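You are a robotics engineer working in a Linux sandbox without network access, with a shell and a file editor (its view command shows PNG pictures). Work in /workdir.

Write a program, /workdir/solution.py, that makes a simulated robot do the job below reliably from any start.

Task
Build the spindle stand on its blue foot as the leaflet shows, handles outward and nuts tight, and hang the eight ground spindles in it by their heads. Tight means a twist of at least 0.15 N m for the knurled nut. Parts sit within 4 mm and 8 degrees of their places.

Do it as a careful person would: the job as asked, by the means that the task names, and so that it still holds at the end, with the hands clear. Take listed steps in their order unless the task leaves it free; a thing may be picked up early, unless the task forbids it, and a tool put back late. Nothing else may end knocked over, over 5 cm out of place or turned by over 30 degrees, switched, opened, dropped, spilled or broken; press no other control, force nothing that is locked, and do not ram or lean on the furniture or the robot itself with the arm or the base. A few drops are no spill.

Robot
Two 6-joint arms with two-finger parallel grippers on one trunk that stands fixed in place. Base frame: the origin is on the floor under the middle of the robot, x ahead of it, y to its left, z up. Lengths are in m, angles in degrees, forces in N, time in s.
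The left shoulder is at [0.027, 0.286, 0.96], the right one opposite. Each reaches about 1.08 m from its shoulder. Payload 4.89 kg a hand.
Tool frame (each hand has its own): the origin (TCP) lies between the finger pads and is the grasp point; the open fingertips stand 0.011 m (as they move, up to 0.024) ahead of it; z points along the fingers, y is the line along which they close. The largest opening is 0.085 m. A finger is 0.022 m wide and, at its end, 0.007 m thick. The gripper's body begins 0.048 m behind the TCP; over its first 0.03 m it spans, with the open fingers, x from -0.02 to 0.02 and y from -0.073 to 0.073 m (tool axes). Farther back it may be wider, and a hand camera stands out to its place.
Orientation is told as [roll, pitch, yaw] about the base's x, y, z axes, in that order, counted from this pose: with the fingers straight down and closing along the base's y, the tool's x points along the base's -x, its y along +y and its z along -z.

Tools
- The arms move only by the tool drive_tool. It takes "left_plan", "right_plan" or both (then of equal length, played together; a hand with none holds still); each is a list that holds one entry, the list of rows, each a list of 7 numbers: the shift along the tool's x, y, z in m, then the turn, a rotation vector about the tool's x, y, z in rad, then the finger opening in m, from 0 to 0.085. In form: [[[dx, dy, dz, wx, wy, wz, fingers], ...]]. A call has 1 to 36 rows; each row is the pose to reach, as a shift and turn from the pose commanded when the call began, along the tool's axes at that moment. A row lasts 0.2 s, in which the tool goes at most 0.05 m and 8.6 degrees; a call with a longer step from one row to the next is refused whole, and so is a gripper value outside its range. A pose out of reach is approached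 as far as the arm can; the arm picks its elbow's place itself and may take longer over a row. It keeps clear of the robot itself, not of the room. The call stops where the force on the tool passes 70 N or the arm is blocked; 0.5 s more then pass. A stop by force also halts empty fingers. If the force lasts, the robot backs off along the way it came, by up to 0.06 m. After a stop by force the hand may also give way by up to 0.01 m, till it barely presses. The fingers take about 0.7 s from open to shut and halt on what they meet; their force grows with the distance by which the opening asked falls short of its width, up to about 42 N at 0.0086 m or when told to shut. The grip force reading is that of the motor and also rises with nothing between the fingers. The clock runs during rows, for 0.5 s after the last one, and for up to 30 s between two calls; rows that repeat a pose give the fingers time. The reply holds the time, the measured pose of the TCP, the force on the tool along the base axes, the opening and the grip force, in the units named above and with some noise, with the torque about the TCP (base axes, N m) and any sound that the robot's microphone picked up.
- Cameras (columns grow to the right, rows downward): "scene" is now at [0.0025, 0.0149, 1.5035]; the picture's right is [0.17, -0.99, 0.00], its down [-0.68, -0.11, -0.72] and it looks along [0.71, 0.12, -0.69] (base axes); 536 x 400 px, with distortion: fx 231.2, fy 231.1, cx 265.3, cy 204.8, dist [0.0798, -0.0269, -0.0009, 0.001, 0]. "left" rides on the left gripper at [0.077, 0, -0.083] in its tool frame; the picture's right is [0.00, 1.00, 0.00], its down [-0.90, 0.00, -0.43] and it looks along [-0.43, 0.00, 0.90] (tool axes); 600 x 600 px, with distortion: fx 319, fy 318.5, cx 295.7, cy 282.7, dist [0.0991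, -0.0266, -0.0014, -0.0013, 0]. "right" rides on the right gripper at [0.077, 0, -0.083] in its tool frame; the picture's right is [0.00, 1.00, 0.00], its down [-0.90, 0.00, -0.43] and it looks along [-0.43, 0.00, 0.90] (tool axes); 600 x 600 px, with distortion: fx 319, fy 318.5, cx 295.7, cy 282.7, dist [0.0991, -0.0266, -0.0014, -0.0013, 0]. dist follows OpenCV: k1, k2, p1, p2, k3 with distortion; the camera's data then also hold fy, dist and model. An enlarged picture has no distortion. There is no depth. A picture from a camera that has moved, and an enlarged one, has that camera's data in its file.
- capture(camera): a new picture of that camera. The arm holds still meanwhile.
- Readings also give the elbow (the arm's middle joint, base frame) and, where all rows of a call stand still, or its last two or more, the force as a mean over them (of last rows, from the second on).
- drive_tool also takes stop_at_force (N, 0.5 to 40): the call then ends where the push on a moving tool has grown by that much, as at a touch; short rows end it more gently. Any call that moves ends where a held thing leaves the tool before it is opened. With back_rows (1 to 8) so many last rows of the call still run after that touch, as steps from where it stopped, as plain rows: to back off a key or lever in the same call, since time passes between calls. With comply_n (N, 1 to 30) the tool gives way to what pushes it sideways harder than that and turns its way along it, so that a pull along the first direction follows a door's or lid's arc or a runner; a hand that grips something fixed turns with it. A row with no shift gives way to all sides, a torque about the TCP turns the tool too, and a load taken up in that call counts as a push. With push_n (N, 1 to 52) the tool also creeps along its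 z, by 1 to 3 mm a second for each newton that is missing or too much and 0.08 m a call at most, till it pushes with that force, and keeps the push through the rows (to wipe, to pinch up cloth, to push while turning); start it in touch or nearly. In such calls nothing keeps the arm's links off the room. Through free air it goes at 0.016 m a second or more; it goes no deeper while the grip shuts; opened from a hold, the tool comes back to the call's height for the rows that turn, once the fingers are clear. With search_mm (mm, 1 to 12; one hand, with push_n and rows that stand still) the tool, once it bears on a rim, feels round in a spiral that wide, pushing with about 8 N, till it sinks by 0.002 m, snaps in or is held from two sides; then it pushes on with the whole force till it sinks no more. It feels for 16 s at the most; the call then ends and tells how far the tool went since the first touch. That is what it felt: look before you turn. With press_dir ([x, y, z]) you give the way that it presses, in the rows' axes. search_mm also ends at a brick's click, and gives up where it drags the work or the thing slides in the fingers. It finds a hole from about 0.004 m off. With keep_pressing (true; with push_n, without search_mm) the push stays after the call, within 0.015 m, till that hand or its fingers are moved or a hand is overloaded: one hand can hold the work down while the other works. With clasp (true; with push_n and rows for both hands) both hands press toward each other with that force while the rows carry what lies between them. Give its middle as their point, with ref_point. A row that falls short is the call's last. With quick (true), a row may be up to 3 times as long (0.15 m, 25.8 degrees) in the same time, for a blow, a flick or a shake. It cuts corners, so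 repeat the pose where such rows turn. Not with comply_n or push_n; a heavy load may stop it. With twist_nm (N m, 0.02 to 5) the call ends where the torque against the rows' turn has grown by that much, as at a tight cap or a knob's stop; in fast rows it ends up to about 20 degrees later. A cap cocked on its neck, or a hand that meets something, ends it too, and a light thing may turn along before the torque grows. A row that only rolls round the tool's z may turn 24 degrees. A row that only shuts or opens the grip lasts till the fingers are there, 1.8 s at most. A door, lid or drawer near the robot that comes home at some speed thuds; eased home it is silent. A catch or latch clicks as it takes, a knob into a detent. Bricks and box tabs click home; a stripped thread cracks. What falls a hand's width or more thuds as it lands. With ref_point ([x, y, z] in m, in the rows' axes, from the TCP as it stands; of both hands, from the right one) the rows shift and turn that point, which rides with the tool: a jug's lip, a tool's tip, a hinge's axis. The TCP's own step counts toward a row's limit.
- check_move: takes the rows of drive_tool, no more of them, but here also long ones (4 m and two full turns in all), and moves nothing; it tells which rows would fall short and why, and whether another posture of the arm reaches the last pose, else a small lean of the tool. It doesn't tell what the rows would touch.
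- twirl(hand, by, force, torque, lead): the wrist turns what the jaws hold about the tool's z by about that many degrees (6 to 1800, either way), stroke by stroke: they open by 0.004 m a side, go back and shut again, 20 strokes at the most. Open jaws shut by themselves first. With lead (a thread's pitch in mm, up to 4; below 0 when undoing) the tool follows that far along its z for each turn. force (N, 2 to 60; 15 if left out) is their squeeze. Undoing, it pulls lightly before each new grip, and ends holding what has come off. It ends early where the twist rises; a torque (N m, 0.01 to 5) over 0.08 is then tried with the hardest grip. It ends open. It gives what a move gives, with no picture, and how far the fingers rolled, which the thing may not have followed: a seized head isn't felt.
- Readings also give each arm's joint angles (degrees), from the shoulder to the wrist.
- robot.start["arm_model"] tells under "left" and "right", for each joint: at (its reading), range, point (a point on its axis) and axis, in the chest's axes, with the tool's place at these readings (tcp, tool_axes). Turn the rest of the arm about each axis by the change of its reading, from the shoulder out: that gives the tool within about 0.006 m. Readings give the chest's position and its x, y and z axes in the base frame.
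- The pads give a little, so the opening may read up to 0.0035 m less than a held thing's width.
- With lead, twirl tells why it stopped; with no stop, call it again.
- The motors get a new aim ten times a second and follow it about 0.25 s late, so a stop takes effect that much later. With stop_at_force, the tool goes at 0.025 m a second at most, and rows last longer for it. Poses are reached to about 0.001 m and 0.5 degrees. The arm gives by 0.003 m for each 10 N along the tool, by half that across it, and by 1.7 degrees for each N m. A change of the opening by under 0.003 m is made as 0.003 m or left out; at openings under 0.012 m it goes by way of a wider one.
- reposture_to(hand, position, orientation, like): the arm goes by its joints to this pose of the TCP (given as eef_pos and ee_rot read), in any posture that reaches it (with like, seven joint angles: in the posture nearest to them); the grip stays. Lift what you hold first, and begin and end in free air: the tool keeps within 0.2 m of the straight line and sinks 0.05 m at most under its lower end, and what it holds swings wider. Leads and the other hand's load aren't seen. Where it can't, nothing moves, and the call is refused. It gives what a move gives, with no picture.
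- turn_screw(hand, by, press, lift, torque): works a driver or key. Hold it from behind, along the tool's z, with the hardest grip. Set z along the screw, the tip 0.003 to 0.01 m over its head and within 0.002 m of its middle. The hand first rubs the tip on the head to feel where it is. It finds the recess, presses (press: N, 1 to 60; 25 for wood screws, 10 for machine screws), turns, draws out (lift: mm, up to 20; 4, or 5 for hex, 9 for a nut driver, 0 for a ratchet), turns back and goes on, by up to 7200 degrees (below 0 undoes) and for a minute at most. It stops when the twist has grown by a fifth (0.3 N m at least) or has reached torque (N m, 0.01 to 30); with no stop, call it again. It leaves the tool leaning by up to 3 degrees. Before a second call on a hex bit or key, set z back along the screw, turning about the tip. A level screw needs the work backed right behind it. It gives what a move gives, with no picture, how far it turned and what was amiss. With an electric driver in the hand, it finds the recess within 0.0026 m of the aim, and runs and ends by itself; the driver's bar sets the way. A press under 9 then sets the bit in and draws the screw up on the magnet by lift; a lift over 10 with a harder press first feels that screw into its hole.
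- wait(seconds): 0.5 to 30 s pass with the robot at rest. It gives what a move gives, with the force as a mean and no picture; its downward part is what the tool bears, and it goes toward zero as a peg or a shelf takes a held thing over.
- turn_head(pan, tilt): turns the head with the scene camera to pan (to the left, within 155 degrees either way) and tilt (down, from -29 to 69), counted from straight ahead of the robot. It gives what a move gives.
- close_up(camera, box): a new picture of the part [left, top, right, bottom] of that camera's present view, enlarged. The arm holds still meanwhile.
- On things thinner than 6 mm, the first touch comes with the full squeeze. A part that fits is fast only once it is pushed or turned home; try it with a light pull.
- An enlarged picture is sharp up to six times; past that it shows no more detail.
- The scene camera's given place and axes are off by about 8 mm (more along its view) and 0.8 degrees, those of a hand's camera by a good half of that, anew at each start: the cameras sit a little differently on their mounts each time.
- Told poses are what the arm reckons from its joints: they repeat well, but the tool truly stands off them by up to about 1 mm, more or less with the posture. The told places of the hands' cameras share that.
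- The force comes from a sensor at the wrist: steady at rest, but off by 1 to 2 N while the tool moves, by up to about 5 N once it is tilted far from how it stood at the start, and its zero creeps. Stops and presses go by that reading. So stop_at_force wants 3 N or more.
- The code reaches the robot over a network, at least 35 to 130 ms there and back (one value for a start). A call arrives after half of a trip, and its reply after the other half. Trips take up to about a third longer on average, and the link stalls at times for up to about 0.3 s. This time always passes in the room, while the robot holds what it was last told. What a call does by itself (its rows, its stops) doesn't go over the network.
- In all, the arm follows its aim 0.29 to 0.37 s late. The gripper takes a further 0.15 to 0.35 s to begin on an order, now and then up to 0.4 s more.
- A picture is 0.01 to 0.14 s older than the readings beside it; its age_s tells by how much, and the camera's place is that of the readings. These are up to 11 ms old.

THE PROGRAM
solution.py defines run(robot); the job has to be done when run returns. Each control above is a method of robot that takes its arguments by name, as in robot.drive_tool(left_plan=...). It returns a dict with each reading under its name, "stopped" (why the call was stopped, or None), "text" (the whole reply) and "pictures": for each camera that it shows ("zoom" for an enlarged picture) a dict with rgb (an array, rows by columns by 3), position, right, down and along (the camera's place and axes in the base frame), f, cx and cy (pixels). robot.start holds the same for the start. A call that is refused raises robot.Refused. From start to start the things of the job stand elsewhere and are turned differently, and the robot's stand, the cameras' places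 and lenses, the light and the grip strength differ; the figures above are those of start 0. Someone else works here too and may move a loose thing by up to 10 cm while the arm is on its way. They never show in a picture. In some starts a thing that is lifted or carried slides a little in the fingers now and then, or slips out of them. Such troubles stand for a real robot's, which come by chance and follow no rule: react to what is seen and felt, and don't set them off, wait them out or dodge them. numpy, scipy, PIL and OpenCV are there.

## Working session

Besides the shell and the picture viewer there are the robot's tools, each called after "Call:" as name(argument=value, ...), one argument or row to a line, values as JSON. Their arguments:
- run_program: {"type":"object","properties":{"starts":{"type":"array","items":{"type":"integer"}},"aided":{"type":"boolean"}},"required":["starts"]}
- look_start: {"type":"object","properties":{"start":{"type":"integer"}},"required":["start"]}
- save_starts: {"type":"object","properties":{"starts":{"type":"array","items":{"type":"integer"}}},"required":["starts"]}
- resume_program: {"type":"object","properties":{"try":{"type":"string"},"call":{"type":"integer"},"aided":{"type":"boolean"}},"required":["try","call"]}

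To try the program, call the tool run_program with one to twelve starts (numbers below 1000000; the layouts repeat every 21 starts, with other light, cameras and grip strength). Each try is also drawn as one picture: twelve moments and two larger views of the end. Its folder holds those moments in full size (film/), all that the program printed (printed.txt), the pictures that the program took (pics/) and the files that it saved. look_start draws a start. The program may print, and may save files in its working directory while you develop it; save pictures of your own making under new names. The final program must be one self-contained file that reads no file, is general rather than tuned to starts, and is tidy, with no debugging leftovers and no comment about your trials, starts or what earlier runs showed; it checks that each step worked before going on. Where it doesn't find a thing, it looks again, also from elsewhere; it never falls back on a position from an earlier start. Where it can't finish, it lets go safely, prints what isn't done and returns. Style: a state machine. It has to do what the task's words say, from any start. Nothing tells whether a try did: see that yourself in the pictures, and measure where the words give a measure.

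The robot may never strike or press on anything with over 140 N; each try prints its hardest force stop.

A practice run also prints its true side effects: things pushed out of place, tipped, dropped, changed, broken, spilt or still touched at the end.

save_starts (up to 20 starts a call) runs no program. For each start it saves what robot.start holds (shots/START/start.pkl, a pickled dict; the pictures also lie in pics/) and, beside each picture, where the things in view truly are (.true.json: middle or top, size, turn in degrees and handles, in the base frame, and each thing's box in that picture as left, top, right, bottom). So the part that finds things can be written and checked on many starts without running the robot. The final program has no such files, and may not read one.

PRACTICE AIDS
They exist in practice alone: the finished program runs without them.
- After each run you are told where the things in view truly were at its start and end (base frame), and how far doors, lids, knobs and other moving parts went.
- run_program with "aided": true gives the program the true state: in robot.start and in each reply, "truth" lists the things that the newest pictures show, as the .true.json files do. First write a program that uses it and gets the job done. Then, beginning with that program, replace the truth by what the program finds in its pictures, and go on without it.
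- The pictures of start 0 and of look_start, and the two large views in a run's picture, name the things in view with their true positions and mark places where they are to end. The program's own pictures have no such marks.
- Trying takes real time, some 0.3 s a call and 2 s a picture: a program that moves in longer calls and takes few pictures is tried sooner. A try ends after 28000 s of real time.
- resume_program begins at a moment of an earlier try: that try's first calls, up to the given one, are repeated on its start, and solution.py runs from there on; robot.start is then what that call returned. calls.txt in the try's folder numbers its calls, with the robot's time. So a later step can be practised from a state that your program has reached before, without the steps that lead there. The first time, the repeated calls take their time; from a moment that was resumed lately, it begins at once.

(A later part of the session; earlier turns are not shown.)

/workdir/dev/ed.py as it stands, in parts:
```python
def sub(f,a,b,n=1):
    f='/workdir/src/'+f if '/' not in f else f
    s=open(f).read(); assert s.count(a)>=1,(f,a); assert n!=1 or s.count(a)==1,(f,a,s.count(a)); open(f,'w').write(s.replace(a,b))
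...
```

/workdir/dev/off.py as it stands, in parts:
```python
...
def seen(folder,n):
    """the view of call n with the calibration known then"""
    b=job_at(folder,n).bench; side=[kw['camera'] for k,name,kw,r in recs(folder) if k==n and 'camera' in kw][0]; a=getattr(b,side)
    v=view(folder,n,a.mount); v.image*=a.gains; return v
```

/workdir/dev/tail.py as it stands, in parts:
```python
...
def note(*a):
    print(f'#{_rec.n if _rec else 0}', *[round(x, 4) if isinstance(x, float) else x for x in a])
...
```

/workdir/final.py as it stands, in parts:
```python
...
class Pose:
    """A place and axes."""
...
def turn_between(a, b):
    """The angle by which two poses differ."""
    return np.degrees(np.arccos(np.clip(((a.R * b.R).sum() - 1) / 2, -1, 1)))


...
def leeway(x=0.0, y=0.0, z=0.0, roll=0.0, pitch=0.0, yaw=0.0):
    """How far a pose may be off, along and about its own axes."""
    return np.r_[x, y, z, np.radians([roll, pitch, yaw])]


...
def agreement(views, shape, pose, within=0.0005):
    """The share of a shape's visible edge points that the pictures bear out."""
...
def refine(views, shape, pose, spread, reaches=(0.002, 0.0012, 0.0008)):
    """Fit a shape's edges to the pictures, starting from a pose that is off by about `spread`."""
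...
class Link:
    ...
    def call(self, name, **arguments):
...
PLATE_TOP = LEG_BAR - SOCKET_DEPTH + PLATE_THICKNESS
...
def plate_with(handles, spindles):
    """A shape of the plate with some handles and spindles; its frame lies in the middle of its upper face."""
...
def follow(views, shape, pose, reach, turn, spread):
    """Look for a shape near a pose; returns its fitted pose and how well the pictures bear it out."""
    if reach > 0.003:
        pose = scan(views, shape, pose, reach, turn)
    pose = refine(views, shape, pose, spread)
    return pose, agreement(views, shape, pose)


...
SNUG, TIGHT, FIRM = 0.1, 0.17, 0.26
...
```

```bash
cd /workdir && grep -n -A3 "leg = refine(\[view\], held_leg" src/62_legs.py; grep -n -B1 -A4 "seen, share = max(fits" src/66_handles.py; grep -n -B2 -A6 'call("twirl"' src/68_nuts.py; grep -n -B2 -A4 "plate_with(self.handles_on, self.spindles_in), guess" src/50_bench.py; tail -c 200 src/20_view.py | cat -A | tail -4; head -3 src/30_arm.py; tail -3 src/30_arm.py; head -3 src/40_parts.py; cat dev/ed.py; cat dev/ends.py
```

```text
43:    leg = refine([view], held_leg, leg, leeway(0.001, 0.001, 0.002, 1, 1), (0.002, 0.0015, 0.001))
44-    note("leg in hand", slide * 1e3, leg.tilt, agreement([view], leg_end, leg))
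45-    return leg
46-
94-    fits = [follow([view], handle_shape, guess, 0.007, 1, leeway(0.002, 0.002, 0.002, 3, 1, 1)) for guess in guesses]
95:    seen, share = max(fits, key=lambda fit: fit[1] - 0.005 * turn_between(fit[0], handle))
96-    note("handle in hand", (seen.p - handle.p) * 1e3, seen.tilt, share)
97-    return seen
98-
99-
372-    """Twirl the nut in the hand down its stud until the twist rises, and rise from it."""
373-    for _ in range(3):
374:        stopped = arm.link.call("twirl", hand=arm.side, by=1800, force=25, torque=SNUG, lead=1)["stopped"]
375-        note("twirled", arm.link.readings["fingers rolled"], stopped)
376-        if stopped:
377-            break
378-    arm.opening = arm.width
379-    arm.shift(0.04 * Z)
380-
303-        """Measure the stand again by the plate that lies on it."""
304-        guess = self.stand @ Pose(PLATE_TOP * Z)
305:        plate, share = follow([view], plate_with(self.handles_on, self.spindles_in), guess, reach, 1, leeway(0.002, 0.002, yaw=0.4))
306-        note("stand by plate", (plate.p - guess.p) * 1e3, plate.yaw - guess.yaw, share)
307-        if share < 0.4:
308-            raise Setback("the stand is no longer where it was")
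309-        self.stand = plate @ Pose(-PLATE_TOP * Z)
np.unravel_index(score.argmax(), score.shape)$
            if score[cell] > best[0]:$
                best = (float(score[cell]), Pose(self.points[cell], about(Z, yaw)))$
        return best[1], best[0]$

# ---------------------------------------------------------------- arms

def viewpoint(target, distance, axes, slant=12):
    """The tool's pose from which its camera sees a target, `slant` off the fingers' direction."""
    return Pose(target - axes @ (distance * about(Y, -slant) @ Z + CAMERA), axes)

# ---------------------------------------------------------------- the parts

def sub(f,a,b,n=1):
    f='/workdir/src/'+f if '/' not in f else f
    s=open(f).read(); assert s.count(a)>=1,(f,a); assert n!=1 or s.count(a)==1,(f,a,s.count(a)); open(f,'w').write(s.replace(a,b))
def cut(f,a,b,new):
    """replace from the start of a up to the start of b (None: the end)"""
    f='/workdir/src/'+f; s=open(f).read(); assert s.count(a)==1,(f,a,s.count(a)); i=s.index(a); j=len(s) if b is None else s.index(b,i+1)
    open(f,'w').write(s[:i]+new+s[j:])
exec(open('dev/off.py').read())
ims=[]
for f in sorted(glob.glob(f'runs/{sys.argv[1]}_start*'),key=lambda s:int(s.split('start')[1])):
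    zs=sorted(glob.glob(f+'/pics/*zoom*.png'),key=lambda s:int(os.path.basename(s).split('_')[0]))[-2:]
    for z in zs:
        im=np.ascontiguousarray(cv2.imread(z)[::-1,::-1,::-1]); im=np.clip(im*1.4,0,255).astype(np.uint8); cv2.putText(im,f.split('start')[1],(8,40),0,1.3,(255,255,255),3); ims.append(im)
show(ims,6,300)
```

```bash
cd /workdir && cat > /tmp/e.py <<'EOF'
exec(open('dev/ed.py').read())
sub('62_legs.py','''    leg = refine([view], held_leg, leg, leeway(0.001, 0.001, 0.002, 1, 1), (0.002, 0.0015, 0.001))
    note("leg in hand", slide * 1e3, leg.tilt, agreement([view], leg_end, leg))
    return leg
''','''    note("leg in hand", slide * 1e3)
    return refine([view], held_leg, leg, leeway(0.001, 0.001, 0.002, 1, 1), (0.002, 0.0015, 0.001))
''')
sub('66_handles.py','''    seen, share = max(fits, key=lambda fit: fit[1] - 0.005 * turn_between(fit[0], handle))
    note("handle in hand", (seen.p - handle.p) * 1e3, seen.tilt, share)
    return seen
''','''    return max(fits, key=lambda fit: fit[1] - 0.005 * turn_between(fit[0], handle))[0]
''')
sub('68_nuts.py','''        stopped = arm.link.call("twirl", hand=arm.side, by=1800, force=25, torque=SNUG, lead=1)["stopped"]
        note("twirled", arm.link.readings["fingers rolled"], stopped)
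        if stopped:
            break
''','''        if arm.link.call("twirl", hand=arm.side, by=1800, force=25, torque=SNUG, lead=1)["stopped"]:
            break
''')
sub('50_bench.py','''        guess = self.stand @ Pose(PLATE_TOP * Z)
        plate, share = follow([view], plate_with(self.handles_on, self.spindles_in), guess, reach, 1, leeway(0.002, 0.002, yaw=0.4))
''','''        guess, shape = self.stand @ Pose(PLATE_TOP * Z), plate_with(self.handles_on, self.spindles_in)
        plate, share = follow([view], shape, guess, reach, 1, leeway(0.002, 0.002, yaw=0.4))
''')
for f in ('20_view.py','30_arm.py'):
    s=open('src/'+f).read().rstrip('\n')+'\n\n'; open('src/'+f,'w').write(s)
EOF
python3 /tmp/e.py && python3 dev/final.py && cp final.py solution.py && grep -n -B3 "^# -----" solution.py | awk 'NR<200' | grep -v "^--" | awk -F'[-:]' '{print}' | grep -v '^[0-9]*-$' | cut -c1-90 | head -50; python3 -c "import solution" && cp solution.py final_041.py
```

```text
unused in socket_shape {'eye'}
unused in block_shape {'eye'}
unused in hole_shape {'eye'}
unused in plate_shape {'eye'}
unused in head_face {'eye'}
never used: set()
undefined: set()
long lines: [] lines 3179
15-from scipy.spatial.distance import cdist
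16-from scipy.spatial.transform import Rotation
18:# ---------------------------------------------------------------- geometry
120-    """A step did not work; the state machine looks again and retries."""
123:# ---------------------------------------------------------------- pictures
208-    return values.reshape((-1,) + image.shape[2:])[:len(flat)].reshape(np.shape(pixels
211:# ---------------------------------------------------------------- fitting edges
392-    return best[1]
395:# ---------------------------------------------------------------- fitting outlines
443-    return best
446:# ---------------------------------------------------------------- colours and maps
531-        return best[1], best[0]
534:# ---------------------------------------------------------------- arms
802-    return Pose(target - axes @ (distance * about(Y, -slant) @ Z + CAMERA), axes)
805:# ---------------------------------------------------------------- the parts
983-    return x[:6], displaced(start, x[6:]), float(np.percentile(left[np.isfinite(left)]
986:# ---------------------------------------------------------------- the workplace
1312-        return share > 0.5
1315:# ---------------------------------------------------------------- taking hold
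1376-        raise Setback(f"the {name} has left the hand")
1379:# ---------------------------------------------------------------- legs and spindles 
1624-    return drag_rod(bench, rod, pose)
1627:# ---------------------------------------------------------------- step 1: the foot
1716-    raise Setback("the foot was lost from view")
1719:# ---------------------------------------------------------------- step 2: the legs
1887-        raise Setback("the leg does not stand in its socket")
1890:# ---------------------------------------------------------------- step 3: the plate
2080-        raise Setback("the plate does not lie on the legs")
2083:# ---------------------------------------------------------------- step 4: the handle
2202-        raise Setback("the handle does not lie on the plate")
2205:# ---------------------------------------------------------------- step 5: the nuts
2598-    raise Setback("the nut is not tight")
2601:# ---------------------------------------------------------------- step 6: the spindl
2771-        raise Setback("the spindle does not hang by its head")
2774:# ---------------------------------------------------------------- looking over the s
2850-        review_legs(bench, arm)
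2853:# ---------------------------------------------------------------- the state machine
```

Call:
run_program(
  starts=[315,316,317,318,319,320,321,322,323,324,325,326],
)

```text
start 315: the program ran to its end; ended at 2178 s after 909 calls; force stops 0; side effects: none; picture: runs/041_start315/film.png
truly, at the start (base frame, m): stand foot middle [0.812, 0.118, 0.757], turned -110.0 degrees; hole plate middle [0.883, 0.45, 0.775], turned -84.0 degrees; lifting handle middle [0.703, 0.542, 0.754], turned -136.0 degrees; lifting handle middle [0.737, 0.363, 0.754], turned -84.0 degrees; stand leg middle [0.77, -0.094, 0.83], turned -89.0 degrees; stand leg middle [0.772, -0.154, 0.83], turned -89.0 degrees; stand leg middle [0.773, -0.214, 0.83], turned -89.0 degrees; stand leg middle [0.775, -0.274, 0.83], turned -89.0 degrees; ground spindle middle [0.89, -0.069, 0.772], turned -89.0 degrees; ground spindle middle [0.89, -0.101, 0.772], turned -89.0 degrees; ground spindle middle [0.891, -0.133, 0.772], turned -89.0 degrees; ground spindle middle [0.892, -0.165, 0.772], turned -89.0 degrees; ground spindle middle [0.893, -0.197, 0.772], turned -89.0 degrees; ground spindle middle [0.893, -0.229, 0.772], turned -89.0 degrees; ground spindle middle [0.894, -0.261, 0.772], turned -89.0 degrees; ground spindle middle [0.895, -0.293, 0.772], turned -89.0 degrees
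truly, at the end (base frame, m): stand foot middle [0.744, 0.128, 0.757], turned -90.0 degrees; hole plate middle [0.744, 0.128, 0.877], turned -90.0 degrees; lifting handle middle [0.743, 0.239, 0.884], turned 91.0 degrees; lifting handle middle [0.744, 0.017, 0.884], turned -90.0 degrees; stand leg middle [0.794, 0.223, 0.824], turned -1.0 degrees; stand leg middle [0.795, 0.033, 0.824], turned -1.0 degrees; stand leg middle [0.694, 0.222, 0.824], turned -1.0 degrees; stand leg middle [0.694, 0.032, 0.824], turned -91.0 degrees; ground spindle middle [0.767, 0.181, 0.836], turned 4.0 degrees; ground spindle middle [0.766, 0.146, 0.836], turned -2.0 degrees; ground spindle middle [0.767, 0.109, 0.836], turned 6.0 degrees; ground spindle middle [0.767, 0.074, 0.836], turned 6.0 degrees; ground spindle middle [0.722, 0.182, 0.836], turned 34.0 degrees; ground spindle middle [0.723, 0.146, 0.836], turned 7.0 degrees; ground spindle middle [0.723, 0.11, 0.836], turned 3.0 degrees; ground spindle middle [0.722, 0.074, 0.836], turned 5.0 degrees
FETCH_HANDLE: the handle has left the hand
SET_NUT: the left arm was stopped: stopped in row 9 (left hand): the held thing left the tool; the commanded pose is now the measured one
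PASS_SPINDLE: the right arm was stopped: stopped in row 5 (right hand): the held thing left the tool; the commanded pose is now the measured one

start 316: the program ran to its end; ended at 1957 s after 802 calls; force stops 0; side effects: none; picture: runs/041_start316/film.png
truly, at the start (base frame, m): stand foot middle [0.782, 0.113, 0.757], turned 154.0 degrees; hole plate middle [0.846, 0.438, 0.775], turned -86.0 degrees; lifting handle middle [0.637, 0.563, 0.754], turned -140.0 degrees; lifting handle middle [0.714, 0.402, 0.754], turned -82.0 degrees; stand leg middle [0.715, -0.09, 0.83], turned -90.0 degrees; stand leg middle [0.715, -0.15, 0.83], turned -90.0 degrees; stand leg middle [0.715, -0.21, 0.83], turned -90.0 degrees; stand leg middle [0.715, -0.27, 0.83], turned -90.0 degrees; ground spindle middle [0.835, -0.068, 0.772], turned -90.0 degrees; ground spindle middle [0.835, -0.1, 0.772], turned -90.0 degrees; ground spindle middle [0.835, -0.132, 0.772], turned -90.0 degrees; ground spindle middle [0.835, -0.164, 0.772], turned -90.0 degrees; ground spindle middle [0.835, -0.196, 0.772], turned -90.0 degrees; ground spindle middle [0.835, -0.228, 0.772], turned -90.0 degrees; ground spindle middle [0.835, -0.26, 0.772], turned -90.0 degrees; ground spindle middle [0.835, -0.292, 0.772], turned -90.0 degrees
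truly, at the end (base frame, m): stand foot middle [0.716, 0.127, 0.757], turned 90.0 degrees; hole plate middle [0.716, 0.127, 0.877], turned -90.0 degrees; lifting handle middle [0.715, 0.238, 0.884], turned 90.0 degrees; lifting handle middle [0.716, 0.016, 0.884], turned -90.0 degrees; stand leg middle [0.766, 0.222, 0.824], turned 0.0 degrees; stand leg middle [0.766, 0.033, 0.824], turned 0.0 degrees; stand leg middle [0.666, 0.222, 0.824], turned -1.0 degrees; stand leg middle [0.666, 0.032, 0.824], turned -91.0 degrees; ground spindle middle [0.738, 0.182, 0.836], turned 8.0 degrees; ground spindle middle [0.738, 0.146, 0.836], turned 8.0 degrees; ground spindle middle [0.738, 0.109, 0.836], turned 7.0 degrees; ground spindle middle [0.739, 0.073, 0.836], turned 7.0 degrees; ground spindle middle [0.694, 0.18, 0.836], turned 7.0 degrees; ground spindle middle [0.693, 0.145, 0.836], turned 7.0 degrees; ground spindle middle [0.694, 0.11, 0.836], turned 7.0 degrees; ground spindle middle [0.695, 0.072, 0.836], turned 5.0 degrees

start 317: the program ran to its end; ended at 2109 s after 850 calls; force stops 0; side effects: none; picture: runs/041_start317/film.png
truly, at the start (base frame, m): stand foot middle [0.805, 0.167, 0.757], turned 117.0 degrees; hole plate middle [0.881, 0.471, 0.775], turned -90.0 degrees; lifting handle middle [0.695, 0.621, 0.753], turned 175.0 degrees; lifting handle middle [0.726, 0.401, 0.754], turned -90.0 degrees; stand leg middle [0.794, -0.057, 0.83], turned -93.0 degrees; stand leg middle [0.792, -0.116, 0.83], turned -93.0 degrees; stand leg middle [0.789, -0.176, 0.83], turned -93.0 degrees; stand leg middle [0.786, -0.236, 0.83], turned -93.0 degrees; ground spindle middle [0.915, -0.04, 0.772], turned -93.0 degrees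; ground spindle middle [0.912, -0.104, 0.772], turned -93.0 degrees; ground spindle middle [0.911, -0.136, 0.772], turned -93.0 degrees; ground spindle middle [0.909, -0.168, 0.772], turned -93.0 degrees; ground spindle middle [0.908, -0.2, 0.772], turned -93.0 degrees; ground spindle middle [0.906, -0.232, 0.772], turned -93.0 degrees; ground spindle middle [0.905, -0.264, 0.772], turned -93.0 degrees; knurled nut middle [0.682, -0.027, 0.751], turned 82.0 degrees
truly, at the end (base frame, m): stand foot middle [0.74, 0.161, 0.757], turned 90.0 degrees; hole plate middle [0.74, 0.162, 0.877], turned -90.0 degrees; lifting handle middle [0.74, 0.273, 0.884], turned 90.0 degrees; lifting handle middle [0.74, 0.051, 0.884], turned -90.0 degrees; stand leg middle [0.789, 0.257, 0.824], turned -1.0 degrees; stand leg middle [0.689, 0.256, 0.824], turned -1.0 degrees; stand leg middle [0.69, 0.066, 0.824], turned -91.0 degrees; ground spindle middle [0.762, 0.216, 0.836], turned 12.0 degrees; ground spindle middle [0.761, 0.179, 0.836], turned 7.0 degrees; ground spindle middle [0.762, 0.144, 0.836], turned -4.0 degrees; ground spindle middle [0.761, 0.107, 0.836], turned 11.0 degrees; ground spindle middle [0.718, 0.216, 0.836], turned 12.0 degrees; ground spindle middle [0.717, 0.18, 0.836], turned -3.0 degrees; ground spindle middle [0.718, 0.143, 0.836], turned -4.0 degrees; ground spindle middle [0.718, 0.107, 0.836], turned -8.0 degrees; knurled nut middle [0.789, 0.257, 0.897], turned -125.0 degrees
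TURN_NUT: the right arm was stopped: stopped in row 6 (right hand): the held thing left the tool; the commanded pose is now the measured one

start 318: the program ran to its end; ended at 1889 s after 746 calls; force stops 0; side effects: none; picture: runs/041_start318/film.png
truly, at the start (base frame, m): stand foot middle [0.75, 0.158, 0.757], turned 154.0 degrees; hole plate middle [0.885, 0.483, 0.775], turned -92.0 degrees; lifting handle middle [0.71, 0.598, 0.754], turned 57.0 degrees; lifting handle middle [0.735, 0.383, 0.754], turned 123.0 degrees; stand leg middle [0.715, -0.04, 0.83], turned -90.0 degrees; stand leg middle [0.715, -0.1, 0.83], turned -90.0 degrees; stand leg middle [0.715, -0.16, 0.83], turned -90.0 degrees; stand leg middle [0.715, -0.22, 0.83], turned -90.0 degrees; ground spindle middle [0.835, -0.018, 0.772], turned -90.0 degrees; ground spindle middle [0.835, -0.05, 0.772], turned -90.0 degrees; ground spindle middle [0.835, -0.082, 0.772], turned -90.0 degrees; ground spindle middle [0.835, -0.114, 0.772], turned -90.0 degrees; ground spindle middle [0.835, -0.146, 0.772], turned -90.0 degrees; ground spindle middle [0.835, -0.178, 0.772], turned -90.0 degrees; ground spindle middle [0.835, -0.21, 0.772], turned -90.0 degrees; ground spindle middle [0.835, -0.242, 0.772], turned -90.0 degrees
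truly, at the end (base frame, m): stand foot middle [0.722, 0.17, 0.757], turned 90.0 degrees; hole plate middle [0.722, 0.169, 0.877], turned -90.0 degrees; lifting handle middle [0.722, 0.059, 0.884], turned -90.0 degrees; lifting handle middle [0.721, 0.28, 0.884], turned 91.0 degrees; stand leg middle [0.771, 0.265, 0.824], turned -1.0 degrees; stand leg middle [0.672, 0.264, 0.824], turned 0.0 degrees; stand leg middle [0.673, 0.074, 0.824], turned -91.0 degrees; ground spindle middle [0.744, 0.223, 0.836], turned 1.0 degrees; ground spindle middle [0.744, 0.188, 0.836], turned -1.0 degrees; ground spindle middle [0.744, 0.151, 0.836], turned 0.0 degrees; ground spindle middle [0.744, 0.115, 0.836], turned 1.0 degrees; ground spindle middle [0.7, 0.222, 0.836], turned 0.0 degrees; ground spindle middle [0.7, 0.187, 0.836], turned 0.0 degrees; ground spindle middle [0.7, 0.151, 0.836], turned 9.0 degrees; ground spindle middle [0.7, 0.115, 0.836], turned 0.0 degrees; knurled nut middle [0.771, 0.265, 0.897], turned 60.0 degrees

start 319: the program ran to its end; ended at 1860 s after 789 calls; force stops 0; side effects: none; picture: runs/041_start319/film.png
truly, at the start (base frame, m): stand foot middle [0.828, 0.169, 0.757], turned 28.0 degrees; hole plate middle [0.957, 0.514, 0.775], turned -89.0 degrees; lifting handle middle [0.777, 0.53, 0.754], turned -90.0 degrees; lifting handle middle [0.804, 0.44, 0.754], turned -89.0 degrees; stand leg middle [0.779, -0.046, 0.83], turned -98.0 degrees; stand leg middle [0.77, -0.105, 0.83], turned -98.0 degrees; stand leg middle [0.761, -0.165, 0.83], turned -98.0 degrees; stand leg middle [0.752, -0.224, 0.83], turned -98.0 degrees; ground spindle middle [0.9, -0.042, 0.772], turned -98.0 degrees; ground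 spindle middle [0.896, -0.073, 0.772], turned -98.0 degrees; ground spindle middle [0.891, -0.105, 0.772], turned -98.0 degrees; ground spindle middle [0.886, -0.137, 0.772], turned -98.0 degrees; ground spindle middle [0.882, -0.168, 0.772], turned -98.0 degrees; ground spindle middle [0.877, -0.2, 0.772], turned -98.0 degrees; ground spindle middle [0.872, -0.232, 0.772], turned -98.0 degrees; ground spindle middle [0.868, -0.263, 0.772], turned -98.0 degrees
truly, at the end (base frame, m): stand foot middle [0.742, 0.201, 0.757], turned 90.0 degrees; hole plate middle [0.741, 0.2, 0.877], turned -90.0 degrees; lifting handle middle [0.742, 0.09, 0.884], turned -90.0 degrees; lifting handle middle [0.741, 0.311, 0.884], turned 91.0 degrees; stand leg middle [0.791, 0.296, 0.824], turned -1.0 degrees; stand leg middle [0.691, 0.295, 0.824], turned 0.0 degrees; stand leg middle [0.692, 0.106, 0.824], turned -91.0 degrees; ground spindle middle [0.763, 0.253, 0.836], turned -3.0 degrees; ground spindle middle [0.763, 0.218, 0.836], turned -8.0 degrees; ground spindle middle [0.764, 0.183, 0.836], turned 1.0 degrees; ground spindle middle [0.764, 0.145, 0.836], turned 7.0 degrees; ground spindle middle [0.719, 0.254, 0.836], turned 0.0 degrees; ground spindle middle [0.72, 0.217, 0.836], turned -1.0 degrees; ground spindle middle [0.72, 0.182, 0.836], turned -1.0 degrees; ground spindle middle [0.72, 0.146, 0.836], turned -4.0 degrees; knurled nut middle [0.791, 0.296, 0.897], turned 155.0 degrees

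start 320: the program ran to its end; ended at 2048 s after 823 calls; force stops 0; side effects: none; picture: runs/041_start320/film.png
truly, at the start (base frame, m): stand foot middle [0.824, 0.244, 0.757], turned 16.0 degrees; hole plate middle [0.894, 0.516, 0.775], turned -94.0 degrees; lifting handle middle [0.667, 0.63, 0.753], turned -6.0 degrees; lifting handle middle [0.787, 0.509, 0.754], turned 177.0 degrees; stand leg middle [0.765, 0.01, 0.83], turned -90.0 degrees; stand leg middle [0.765, -0.05, 0.83], turned -90.0 degrees; stand leg middle [0.765, -0.11, 0.83], turned -90.0 degrees; stand leg middle [0.765, -0.17, 0.83], turned -90.0 degrees; ground spindle middle [0.885, 0.032, 0.772], turned -90.0 degrees; ground spindle middle [0.885, 0.0, 0.772], turned -90.0 degrees; ground spindle middle [0.885, -0.032, 0.772], turned -90.0 degrees; ground spindle middle [0.885, -0.064, 0.772], turned -90.0 degrees; ground spindle middle [0.885, -0.096, 0.772], turned -90.0 degrees; ground spindle middle [0.885, -0.128, 0.772], turned -90.0 degrees; ground spindle middle [0.885, -0.16, 0.772], turned -90.0 degrees; ground spindle middle [0.885, -0.192, 0.772], turned -90.0 degrees
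truly, at the end (base frame, m): stand foot middle [0.749, 0.222, 0.757], turned 90.0 degrees; hole plate middle [0.749, 0.222, 0.877], turned -90.0 degrees; lifting handle middle [0.749, 0.111, 0.884], turned -90.0 degrees; lifting handle middle [0.748, 0.332, 0.884], turned 90.0 degrees; stand leg middle [0.799, 0.317, 0.824], turned -1.0 degrees; stand leg middle [0.699, 0.317, 0.824], turned -2.0 degrees; stand leg middle [0.7, 0.127, 0.824], turned -90.0 degrees; ground spindle middle [0.771, 0.277, 0.836], turned -1.0 degrees; ground spindle middle [0.771, 0.24, 0.836], turned -3.0 degrees; ground spindle middle [0.771, 0.205, 0.836], turned -3.0 degrees; ground spindle middle [0.772, 0.169, 0.836], turned -5.0 degrees; ground spindle middle [0.727, 0.277, 0.836], turned 0.0 degrees; ground spindle middle [0.727, 0.241, 0.836], turned 0.0 degrees; ground spindle middle [0.727, 0.204, 0.836], turned -2.0 degrees; ground spindle middle [0.728, 0.168, 0.836], turned -2.0 degrees; knurled nut middle [0.799, 0.317, 0.897], turned 45.0 degrees
FETCH_NUT: the nut is no longer where it was

start 321: the program ran to its end; ended at 2025 s after 840 calls; force stops 0; side effects: none; picture: runs/041_start321/film.png
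truly, at the start (base frame, m): stand foot middle [0.696, 0.176, 0.757], turned 176.0 degrees; hole plate middle [0.787, 0.529, 0.775], turned -88.0 degrees; lifting handle middle [0.675, 0.611, 0.754], turned 36.0 degrees; lifting handle middle [0.637, 0.37, 0.752], turned 7.0 degrees; stand leg middle [0.709, 0.005, 0.83], turned -92.0 degrees; stand leg middle [0.708, -0.055, 0.83], turned -92.0 degrees; stand leg middle [0.706, -0.115, 0.83], turned -92.0 degrees; stand leg middle [0.704, -0.175, 0.83], turned -92.0 degrees; ground spindle middle [0.83, 0.024, 0.772], turned -92.0 degrees; ground spindle middle [0.829, -0.008, 0.772], turned -92.0 degrees; ground spindle middle [0.828, -0.04, 0.772], turned -92.0 degrees; ground spindle middle [0.827, -0.072, 0.772], turned -92.0 degrees; ground spindle middle [0.826, -0.104, 0.772], turned -92.0 degrees; ground spindle middle [0.826, -0.136, 0.772], turned -92.0 degrees; ground spindle middle [0.825, -0.168, 0.772], turned -92.0 degrees; ground spindle middle [0.824, -0.2, 0.772], turned -92.0 degrees
truly, at the end (base frame, m): stand foot middle [0.735, 0.219, 0.757], turned 90.0 degrees; hole plate middle [0.734, 0.22, 0.877], turned -90.0 degrees; lifting handle middle [0.734, 0.109, 0.884], turned -91.0 degrees; lifting handle middle [0.735, 0.33, 0.884], turned 90.0 degrees; stand leg middle [0.785, 0.314, 0.824], turned 0.0 degrees; stand leg middle [0.685, 0.315, 0.824], turned -1.0 degrees; stand leg middle [0.684, 0.125, 0.824], turned -92.0 degrees; ground spindle middle [0.757, 0.273, 0.836], turned 6.0 degrees; ground spindle middle [0.757, 0.238, 0.836], turned -1.0 degrees; ground spindle middle [0.756, 0.202, 0.836], turned 0.0 degrees; ground spindle middle [0.756, 0.165, 0.836], turned 2.0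 degrees; ground spindle middle [0.713, 0.274, 0.836], turned 0.0 degrees; ground spindle middle [0.713, 0.238, 0.836], turned 0.0 degrees; ground spindle middle [0.713, 0.203, 0.836], turned -1.0 degrees; ground spindle middle [0.712, 0.167, 0.836], turned -1.0 degrees; knurled nut middle [0.785, 0.314, 0.897], turned -69.0 degrees
PLACE_FOOT: the foot stuck
PLACE_FOOT: the foot stuck

start 322: the program ran to its end; ended at 1924 s after 804 calls; force stops 0; side effects: none; picture: runs/041_start322/film.png
truly, at the start (base frame, m): stand foot middle [0.878, 0.189, 0.757], turned -93.0 degrees; hole plate middle [0.9, 0.506, 0.775], turned -95.0 degrees; lifting handle middle [0.738, 0.618, 0.754], turned 49.0 degrees; lifting handle middle [0.727, 0.38, 0.754], turned -16.0 degrees; stand leg middle [0.759, -0.032, 0.83], turned -83.0 degrees; stand leg middle [0.766, -0.091, 0.83], turned -83.0 degrees; stand leg middle [0.773, -0.151, 0.83], turned -83.0 degrees; stand leg middle [0.78, -0.21, 0.83], turned -83.0 degrees; ground spindle middle [0.875, 0.004, 0.772], turned -83.0 degrees; ground spindle middle [0.879, -0.027, 0.772], turned -83.0 degrees; ground spindle middle [0.883, -0.059, 0.772], turned -83.0 degrees; ground spindle middle [0.887, -0.091, 0.772], turned -83.0 degrees; ground spindle middle [0.89, -0.123, 0.772], turned -83.0 degrees; ground spindle middle [0.894, -0.155, 0.772], turned -83.0 degrees; ground spindle middle [0.898, -0.186, 0.772], turned -83.0 degrees; ground spindle middle [0.902, -0.218, 0.772], turned -83.0 degrees
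truly, at the end (base frame, m): stand foot middle [0.743, 0.172, 0.757], turned -90.0 degrees; hole plate middle [0.743, 0.173, 0.877], turned -90.0 degrees; lifting handle middle [0.744, 0.062, 0.884], turned -90.0 degrees; lifting handle middle [0.743, 0.283, 0.884], turned 91.0 degrees; stand leg middle [0.793, 0.268, 0.824], turned -1.0 degrees; stand leg middle [0.794, 0.078, 0.824], turned -1.0 degrees; stand leg middle [0.693, 0.267, 0.824], turned -1.0 degrees; stand leg middle [0.694, 0.077, 0.824], turned -91.0 degrees; ground spindle middle [0.765, 0.227, 0.836], turned -1.0 degrees; ground spindle middle [0.764, 0.191, 0.836], turned 1.0 degrees; ground spindle middle [0.766, 0.155, 0.836], turned -1.0 degrees; ground spindle middle [0.766, 0.12, 0.836], turned 1.0 degrees; ground spindle middle [0.721, 0.228, 0.836], turned 1.0 degrees; ground spindle middle [0.721, 0.191, 0.836], turned -3.0 degrees; ground spindle middle [0.722, 0.155, 0.836], turned 0.0 degrees; ground spindle middle [0.722, 0.119, 0.836], turned 1.0 degrees

start 323: the program ran to its end; ended at 2030 s after 869 calls; force stops 0; side effects: none; picture: runs/041_start323/film.png
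truly, at the start (base frame, m): stand foot middle [0.832, 0.227, 0.757], turned -160.0 degrees; hole plate middle [0.9, 0.572, 0.775], turned -86.0 degrees; lifting handle middle [0.716, 0.672, 0.754], turned 88.0 degrees; lifting handle middle [0.75, 0.491, 0.754], turned -86.0 degrees; stand leg middle [0.765, 0.01, 0.83], turned -90.0 degrees; stand leg middle [0.765, -0.05, 0.83], turned -90.0 degrees; stand leg middle [0.765, -0.11, 0.83], turned -90.0 degrees; stand leg middle [0.765, -0.17, 0.83], turned -90.0 degrees; ground spindle middle [0.885, 0.032, 0.772], turned -90.0 degrees; ground spindle middle [0.885, 0.0, 0.772], turned -90.0 degrees; ground spindle middle [0.885, -0.032, 0.772], turned -90.0 degrees; ground spindle middle [0.885, -0.064, 0.772], turned -90.0 degrees; ground spindle middle [0.885, -0.096, 0.772], turned -90.0 degrees; ground spindle middle [0.885, -0.128, 0.772], turned -90.0 degrees; ground spindle middle [0.885, -0.16, 0.772], turned -90.0 degrees; ground spindle middle [0.885, -0.192, 0.772], turned -90.0 degrees
truly, at the end (base frame, m): stand foot middle [0.75, 0.236, 0.757], turned -90.0 degrees; hole plate middle [0.749, 0.235, 0.877], turned -90.0 degrees; lifting handle middle [0.749, 0.125, 0.884], turned -90.0 degrees; lifting handle middle [0.75, 0.346, 0.884], turned 90.0 degrees; stand leg middle [0.8, 0.331, 0.824], turned -1.0 degrees; stand leg middle [0.7, 0.331, 0.824], turned -1.0 degrees; stand leg middle [0.699, 0.141, 0.824], turned -92.0 degrees; ground spindle middle [0.772, 0.289, 0.836], turned 5.0 degrees; ground spindle middle [0.772, 0.254, 0.836], turned 6.0 degrees; ground spindle middle [0.771, 0.218, 0.836], turned 3.0 degrees; ground spindle middle [0.771, 0.181, 0.836], turned 1.0 degrees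; ground spindle middle [0.728, 0.29, 0.836], turned 4.0 degrees; ground spindle middle [0.727, 0.253, 0.836], turned 2.0 degrees; ground spindle middle [0.727, 0.217, 0.836], turned 3.0 degrees; ground spindle middle [0.727, 0.182, 0.836], turned 0.0 degrees; knurled nut middle [0.8, 0.331, 0.897], turned 133.0 degrees
TURN_NUT: the right arm was stopped: stopped in row 4 (right hand): the held thing left the tool; the commanded pose is now the measured one
FETCH_NUT: the nut has left the hand

start 324: the program ran to its end; ended at 2020 s after 878 calls; force stops 0; side effects: none; picture: runs/041_start324/film.png
truly, at the start (base frame, m): stand foot middle [0.744, 0.143, 0.757], turned 6.0 degrees; hole plate middle [0.85, 0.442, 0.775], turned -86.0 degrees; lifting handle middle [0.699, 0.466, 0.754], turned 76.0 degrees; lifting handle middle [0.7, 0.361, 0.754], turned -86.0 degrees; stand leg middle [0.727, -0.079, 0.83], turned -82.0 degrees; stand leg middle [0.735, -0.138, 0.83], turned -82.0 degrees; stand leg middle [0.744, -0.197, 0.83], turned -82.0 degrees; stand leg middle [0.752, -0.257, 0.83], turned -82.0 degrees; ground spindle middle [0.843, -0.04, 0.772], turned -82.0 degrees; ground spindle middle [0.847, -0.071, 0.772], turned -82.0 degrees; ground spindle middle [0.852, -0.103, 0.772], turned -82.0 degrees; ground spindle middle [0.856, -0.135, 0.772], turned -82.0 degrees; ground spindle middle [0.861, -0.166, 0.772], turned -82.0 degrees; ground spindle middle [0.865, -0.198, 0.772], turned -82.0 degrees; ground spindle middle [0.87, -0.23, 0.772], turned -82.0 degrees; ground spindle middle [0.874, -0.261, 0.772], turned -82.0 degrees
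truly, at the end (base frame, m): stand foot middle [0.734, 0.137, 0.757], turned 90.0 degrees; hole plate middle [0.734, 0.138, 0.877], turned -90.0 degrees; lifting handle middle [0.734, 0.027, 0.884], turned -90.0 degrees; lifting handle middle [0.735, 0.249, 0.884], turned 89.0 degrees; stand leg middle [0.785, 0.232, 0.824], turned -2.0 degrees; stand leg middle [0.783, 0.042, 0.824], turned -2.0 degrees; stand leg middle [0.684, 0.233, 0.824], turned -2.0 degrees; stand leg middle [0.683, 0.043, 0.824], turned -92.0 degrees; ground spindle middle [0.757, 0.191, 0.836], turned 0.0 degrees; ground spindle middle [0.757, 0.156, 0.836], turned -7.0 degrees; ground spindle middle [0.756, 0.12, 0.836], turned -1.0 degrees; ground spindle middle [0.756, 0.084, 0.836], turned 2.0 degrees; ground spindle middle [0.713, 0.192, 0.836], turned 4.0 degrees; ground spindle middle [0.713, 0.157, 0.836], turned 2.0 degrees; ground spindle middle [0.712, 0.121, 0.836], turned 1.0 degrees; ground spindle middle [0.712, 0.084, 0.836], turned 3.0 degrees
TURN_NUT: the right arm was stopped: stopped in row 12 (right hand): the held thing left the tool; the commanded pose is now the measured one

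start 325: the program ran to its end; ended at 1903 s after 785 calls; force stops 0; side effects: none; picture: runs/041_start325/film.png
truly, at the start (base frame, m): stand foot middle [0.755, 0.131, 0.757], turned -87.0 degrees; hole plate middle [0.824, 0.461, 0.775], turned -88.0 degrees; lifting handle middle [0.614, 0.505, 0.754], turned 143.0 degrees; lifting handle middle [0.671, 0.351, 0.754], turned -82.0 degrees; stand leg middle [0.663, -0.093, 0.83], turned -93.0 degrees; stand leg middle [0.659, -0.153, 0.83], turned -93.0 degrees; stand leg middle [0.656, -0.213, 0.83], turned -93.0 degrees; stand leg middle [0.653, -0.273, 0.83], turned -93.0 degrees; ground spindle middle [0.784, -0.077, 0.772], turned -93.0 degrees; ground spindle middle [0.782, -0.109, 0.772], turned -93.0 degrees; ground spindle middle [0.78, -0.141, 0.772], turned -93.0 degrees; ground spindle middle [0.779, -0.173, 0.772], turned -93.0 degrees; ground spindle middle [0.777, -0.205, 0.772], turned -93.0 degrees; ground spindle middle [0.775, -0.237, 0.772], turned -93.0 degrees; ground spindle middle [0.774, -0.269, 0.772], turned -93.0 degrees; ground spindle middle [0.772, -0.301, 0.772], turned -93.0 degrees
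truly, at the end (base frame, m): stand foot middle [0.658, 0.135, 0.757], turned -82.0 degrees; hole plate middle [0.658, 0.134, 0.877], turned -82.0 degrees; lifting handle middle [0.643, 0.243, 0.884], turned 98.0 degrees; lifting handle middle [0.673, 0.025, 0.884], turned -82.0 degrees; stand leg middle [0.694, 0.236, 0.824], turned 7.0 degrees; stand leg middle [0.721, 0.048, 0.824], turned 6.0 degrees; stand leg middle [0.595, 0.222, 0.824], turned 7.0 degrees; stand leg middle [0.622, 0.034, 0.824], turned -84.0 degrees; ground spindle middle [0.673, 0.19, 0.836], turned 16.0 degrees; ground spindle middle [0.677, 0.155, 0.836], turned 18.0 degrees; ground spindle middle [0.682, 0.119, 0.836], turned 11.0 degrees; ground spindle middle [0.688, 0.083, 0.836], turned 15.0 degrees; ground spindle middle [0.628, 0.184, 0.836], turned 17.0 degrees; ground spindle middle [0.633, 0.148, 0.836], turned 14.0 degrees; ground spindle middle [0.639, 0.113, 0.836], turned 13.0 degrees; ground spindle middle [0.644, 0.078, 0.836], turned 15.0 degrees

start 326: the program ran to its end; ended at 1918 s after 805 calls; force stops 0; side effects: none; picture: runs/041_start326/film.png
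truly, at the start (base frame, m): stand foot middle [0.83, 0.255, 0.757], turned -22.0 degrees; hole plate middle [0.891, 0.575, 0.775], turned -93.0 degrees; lifting handle middle [0.728, 0.707, 0.754], turned 10.0 degrees; lifting handle middle [0.736, 0.557, 0.754], turned -33.0 degrees; stand leg middle [0.765, 0.06, 0.83], turned -90.0 degrees; stand leg middle [0.765, 0.0, 0.83], turned -90.0 degrees; stand leg middle [0.765, -0.06, 0.83], turned -90.0 degrees; stand leg middle [0.765, -0.12, 0.83], turned -90.0 degrees; ground spindle middle [0.885, 0.082, 0.772], turned -90.0 degrees; ground spindle middle [0.885, 0.05, 0.772], turned -90.0 degrees; ground spindle middle [0.885, 0.018, 0.772], turned -90.0 degrees; ground spindle middle [0.885, -0.014, 0.772], turned -90.0 degrees; ground spindle middle [0.885, -0.046, 0.772], turned -90.0 degrees; ground spindle middle [0.885, -0.078, 0.772], turned -90.0 degrees; ground spindle middle [0.885, -0.11, 0.772], turned -90.0 degrees; ground spindle middle [0.885, -0.142, 0.772], turned -90.0 degrees
truly, at the end (base frame, m): stand foot middle [0.769, 0.279, 0.757], turned -90.0 degrees; hole plate middle [0.769, 0.279, 0.877], turned -91.0 degrees; lifting handle middle [0.768, 0.169, 0.884], turned -91.0 degrees; lifting handle middle [0.77, 0.39, 0.884], turned 90.0 degrees; stand leg middle [0.819, 0.374, 0.824], turned -2.0 degrees; stand leg middle [0.818, 0.184, 0.824], turned -2.0 degrees; stand leg middle [0.72, 0.374, 0.824], turned 0.0 degrees; stand leg middle [0.718, 0.185, 0.824], turned -91.0 degrees; ground spindle middle [0.792, 0.333, 0.836], turned 12.0 degrees; ground spindle middle [0.791, 0.297, 0.836], turned 11.0 degrees; ground spindle middle [0.791, 0.26, 0.836], turned 6.0 degrees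; ground spindle middle [0.791, 0.224, 0.836], turned 6.0 degrees; ground spindle middle [0.747, 0.333, 0.836], turned 6.0 degrees; ground spindle middle [0.747, 0.297, 0.836], turned 5.0 degrees; ground spindle middle [0.747, 0.261, 0.836], turned 0.0 degrees; ground spindle middle [0.747, 0.224, 0.836], turned 1.0 degrees
```

```bash
cd /workdir && python3 dev/ends.py 041; ls runs/041_start321 runs/041_start321/film; head -5 runs/041_start321/calls.txt | cut -c1-400; for s in $(seq 315 326); do echo $s $(grep -c "torque grew" runs/041_start$s/calls.txt); done
```

```text
runs/041_start321:
calls.txt
film
film.png
pics
printed.txt
solution.py

runs/041_start321/film:
00_0s.png
01_54s.png
02_99s.png
03_159s.png
04_254s.png
05_353s.png
06_551s.png
07_791s.png
08_1072s.png
09_1427s.png
10_1694s.png
11_2025s.png
1 0.1 s check_move
2 2.8 s drive_tool
3 2.9 s check_move
4 5.2 s drive_tool
5 5.3 s capture
315 0
316 0
317 0
318 0
319 0
320 0
321 0
322 0
323 0
324 0
325 0
326 0
```

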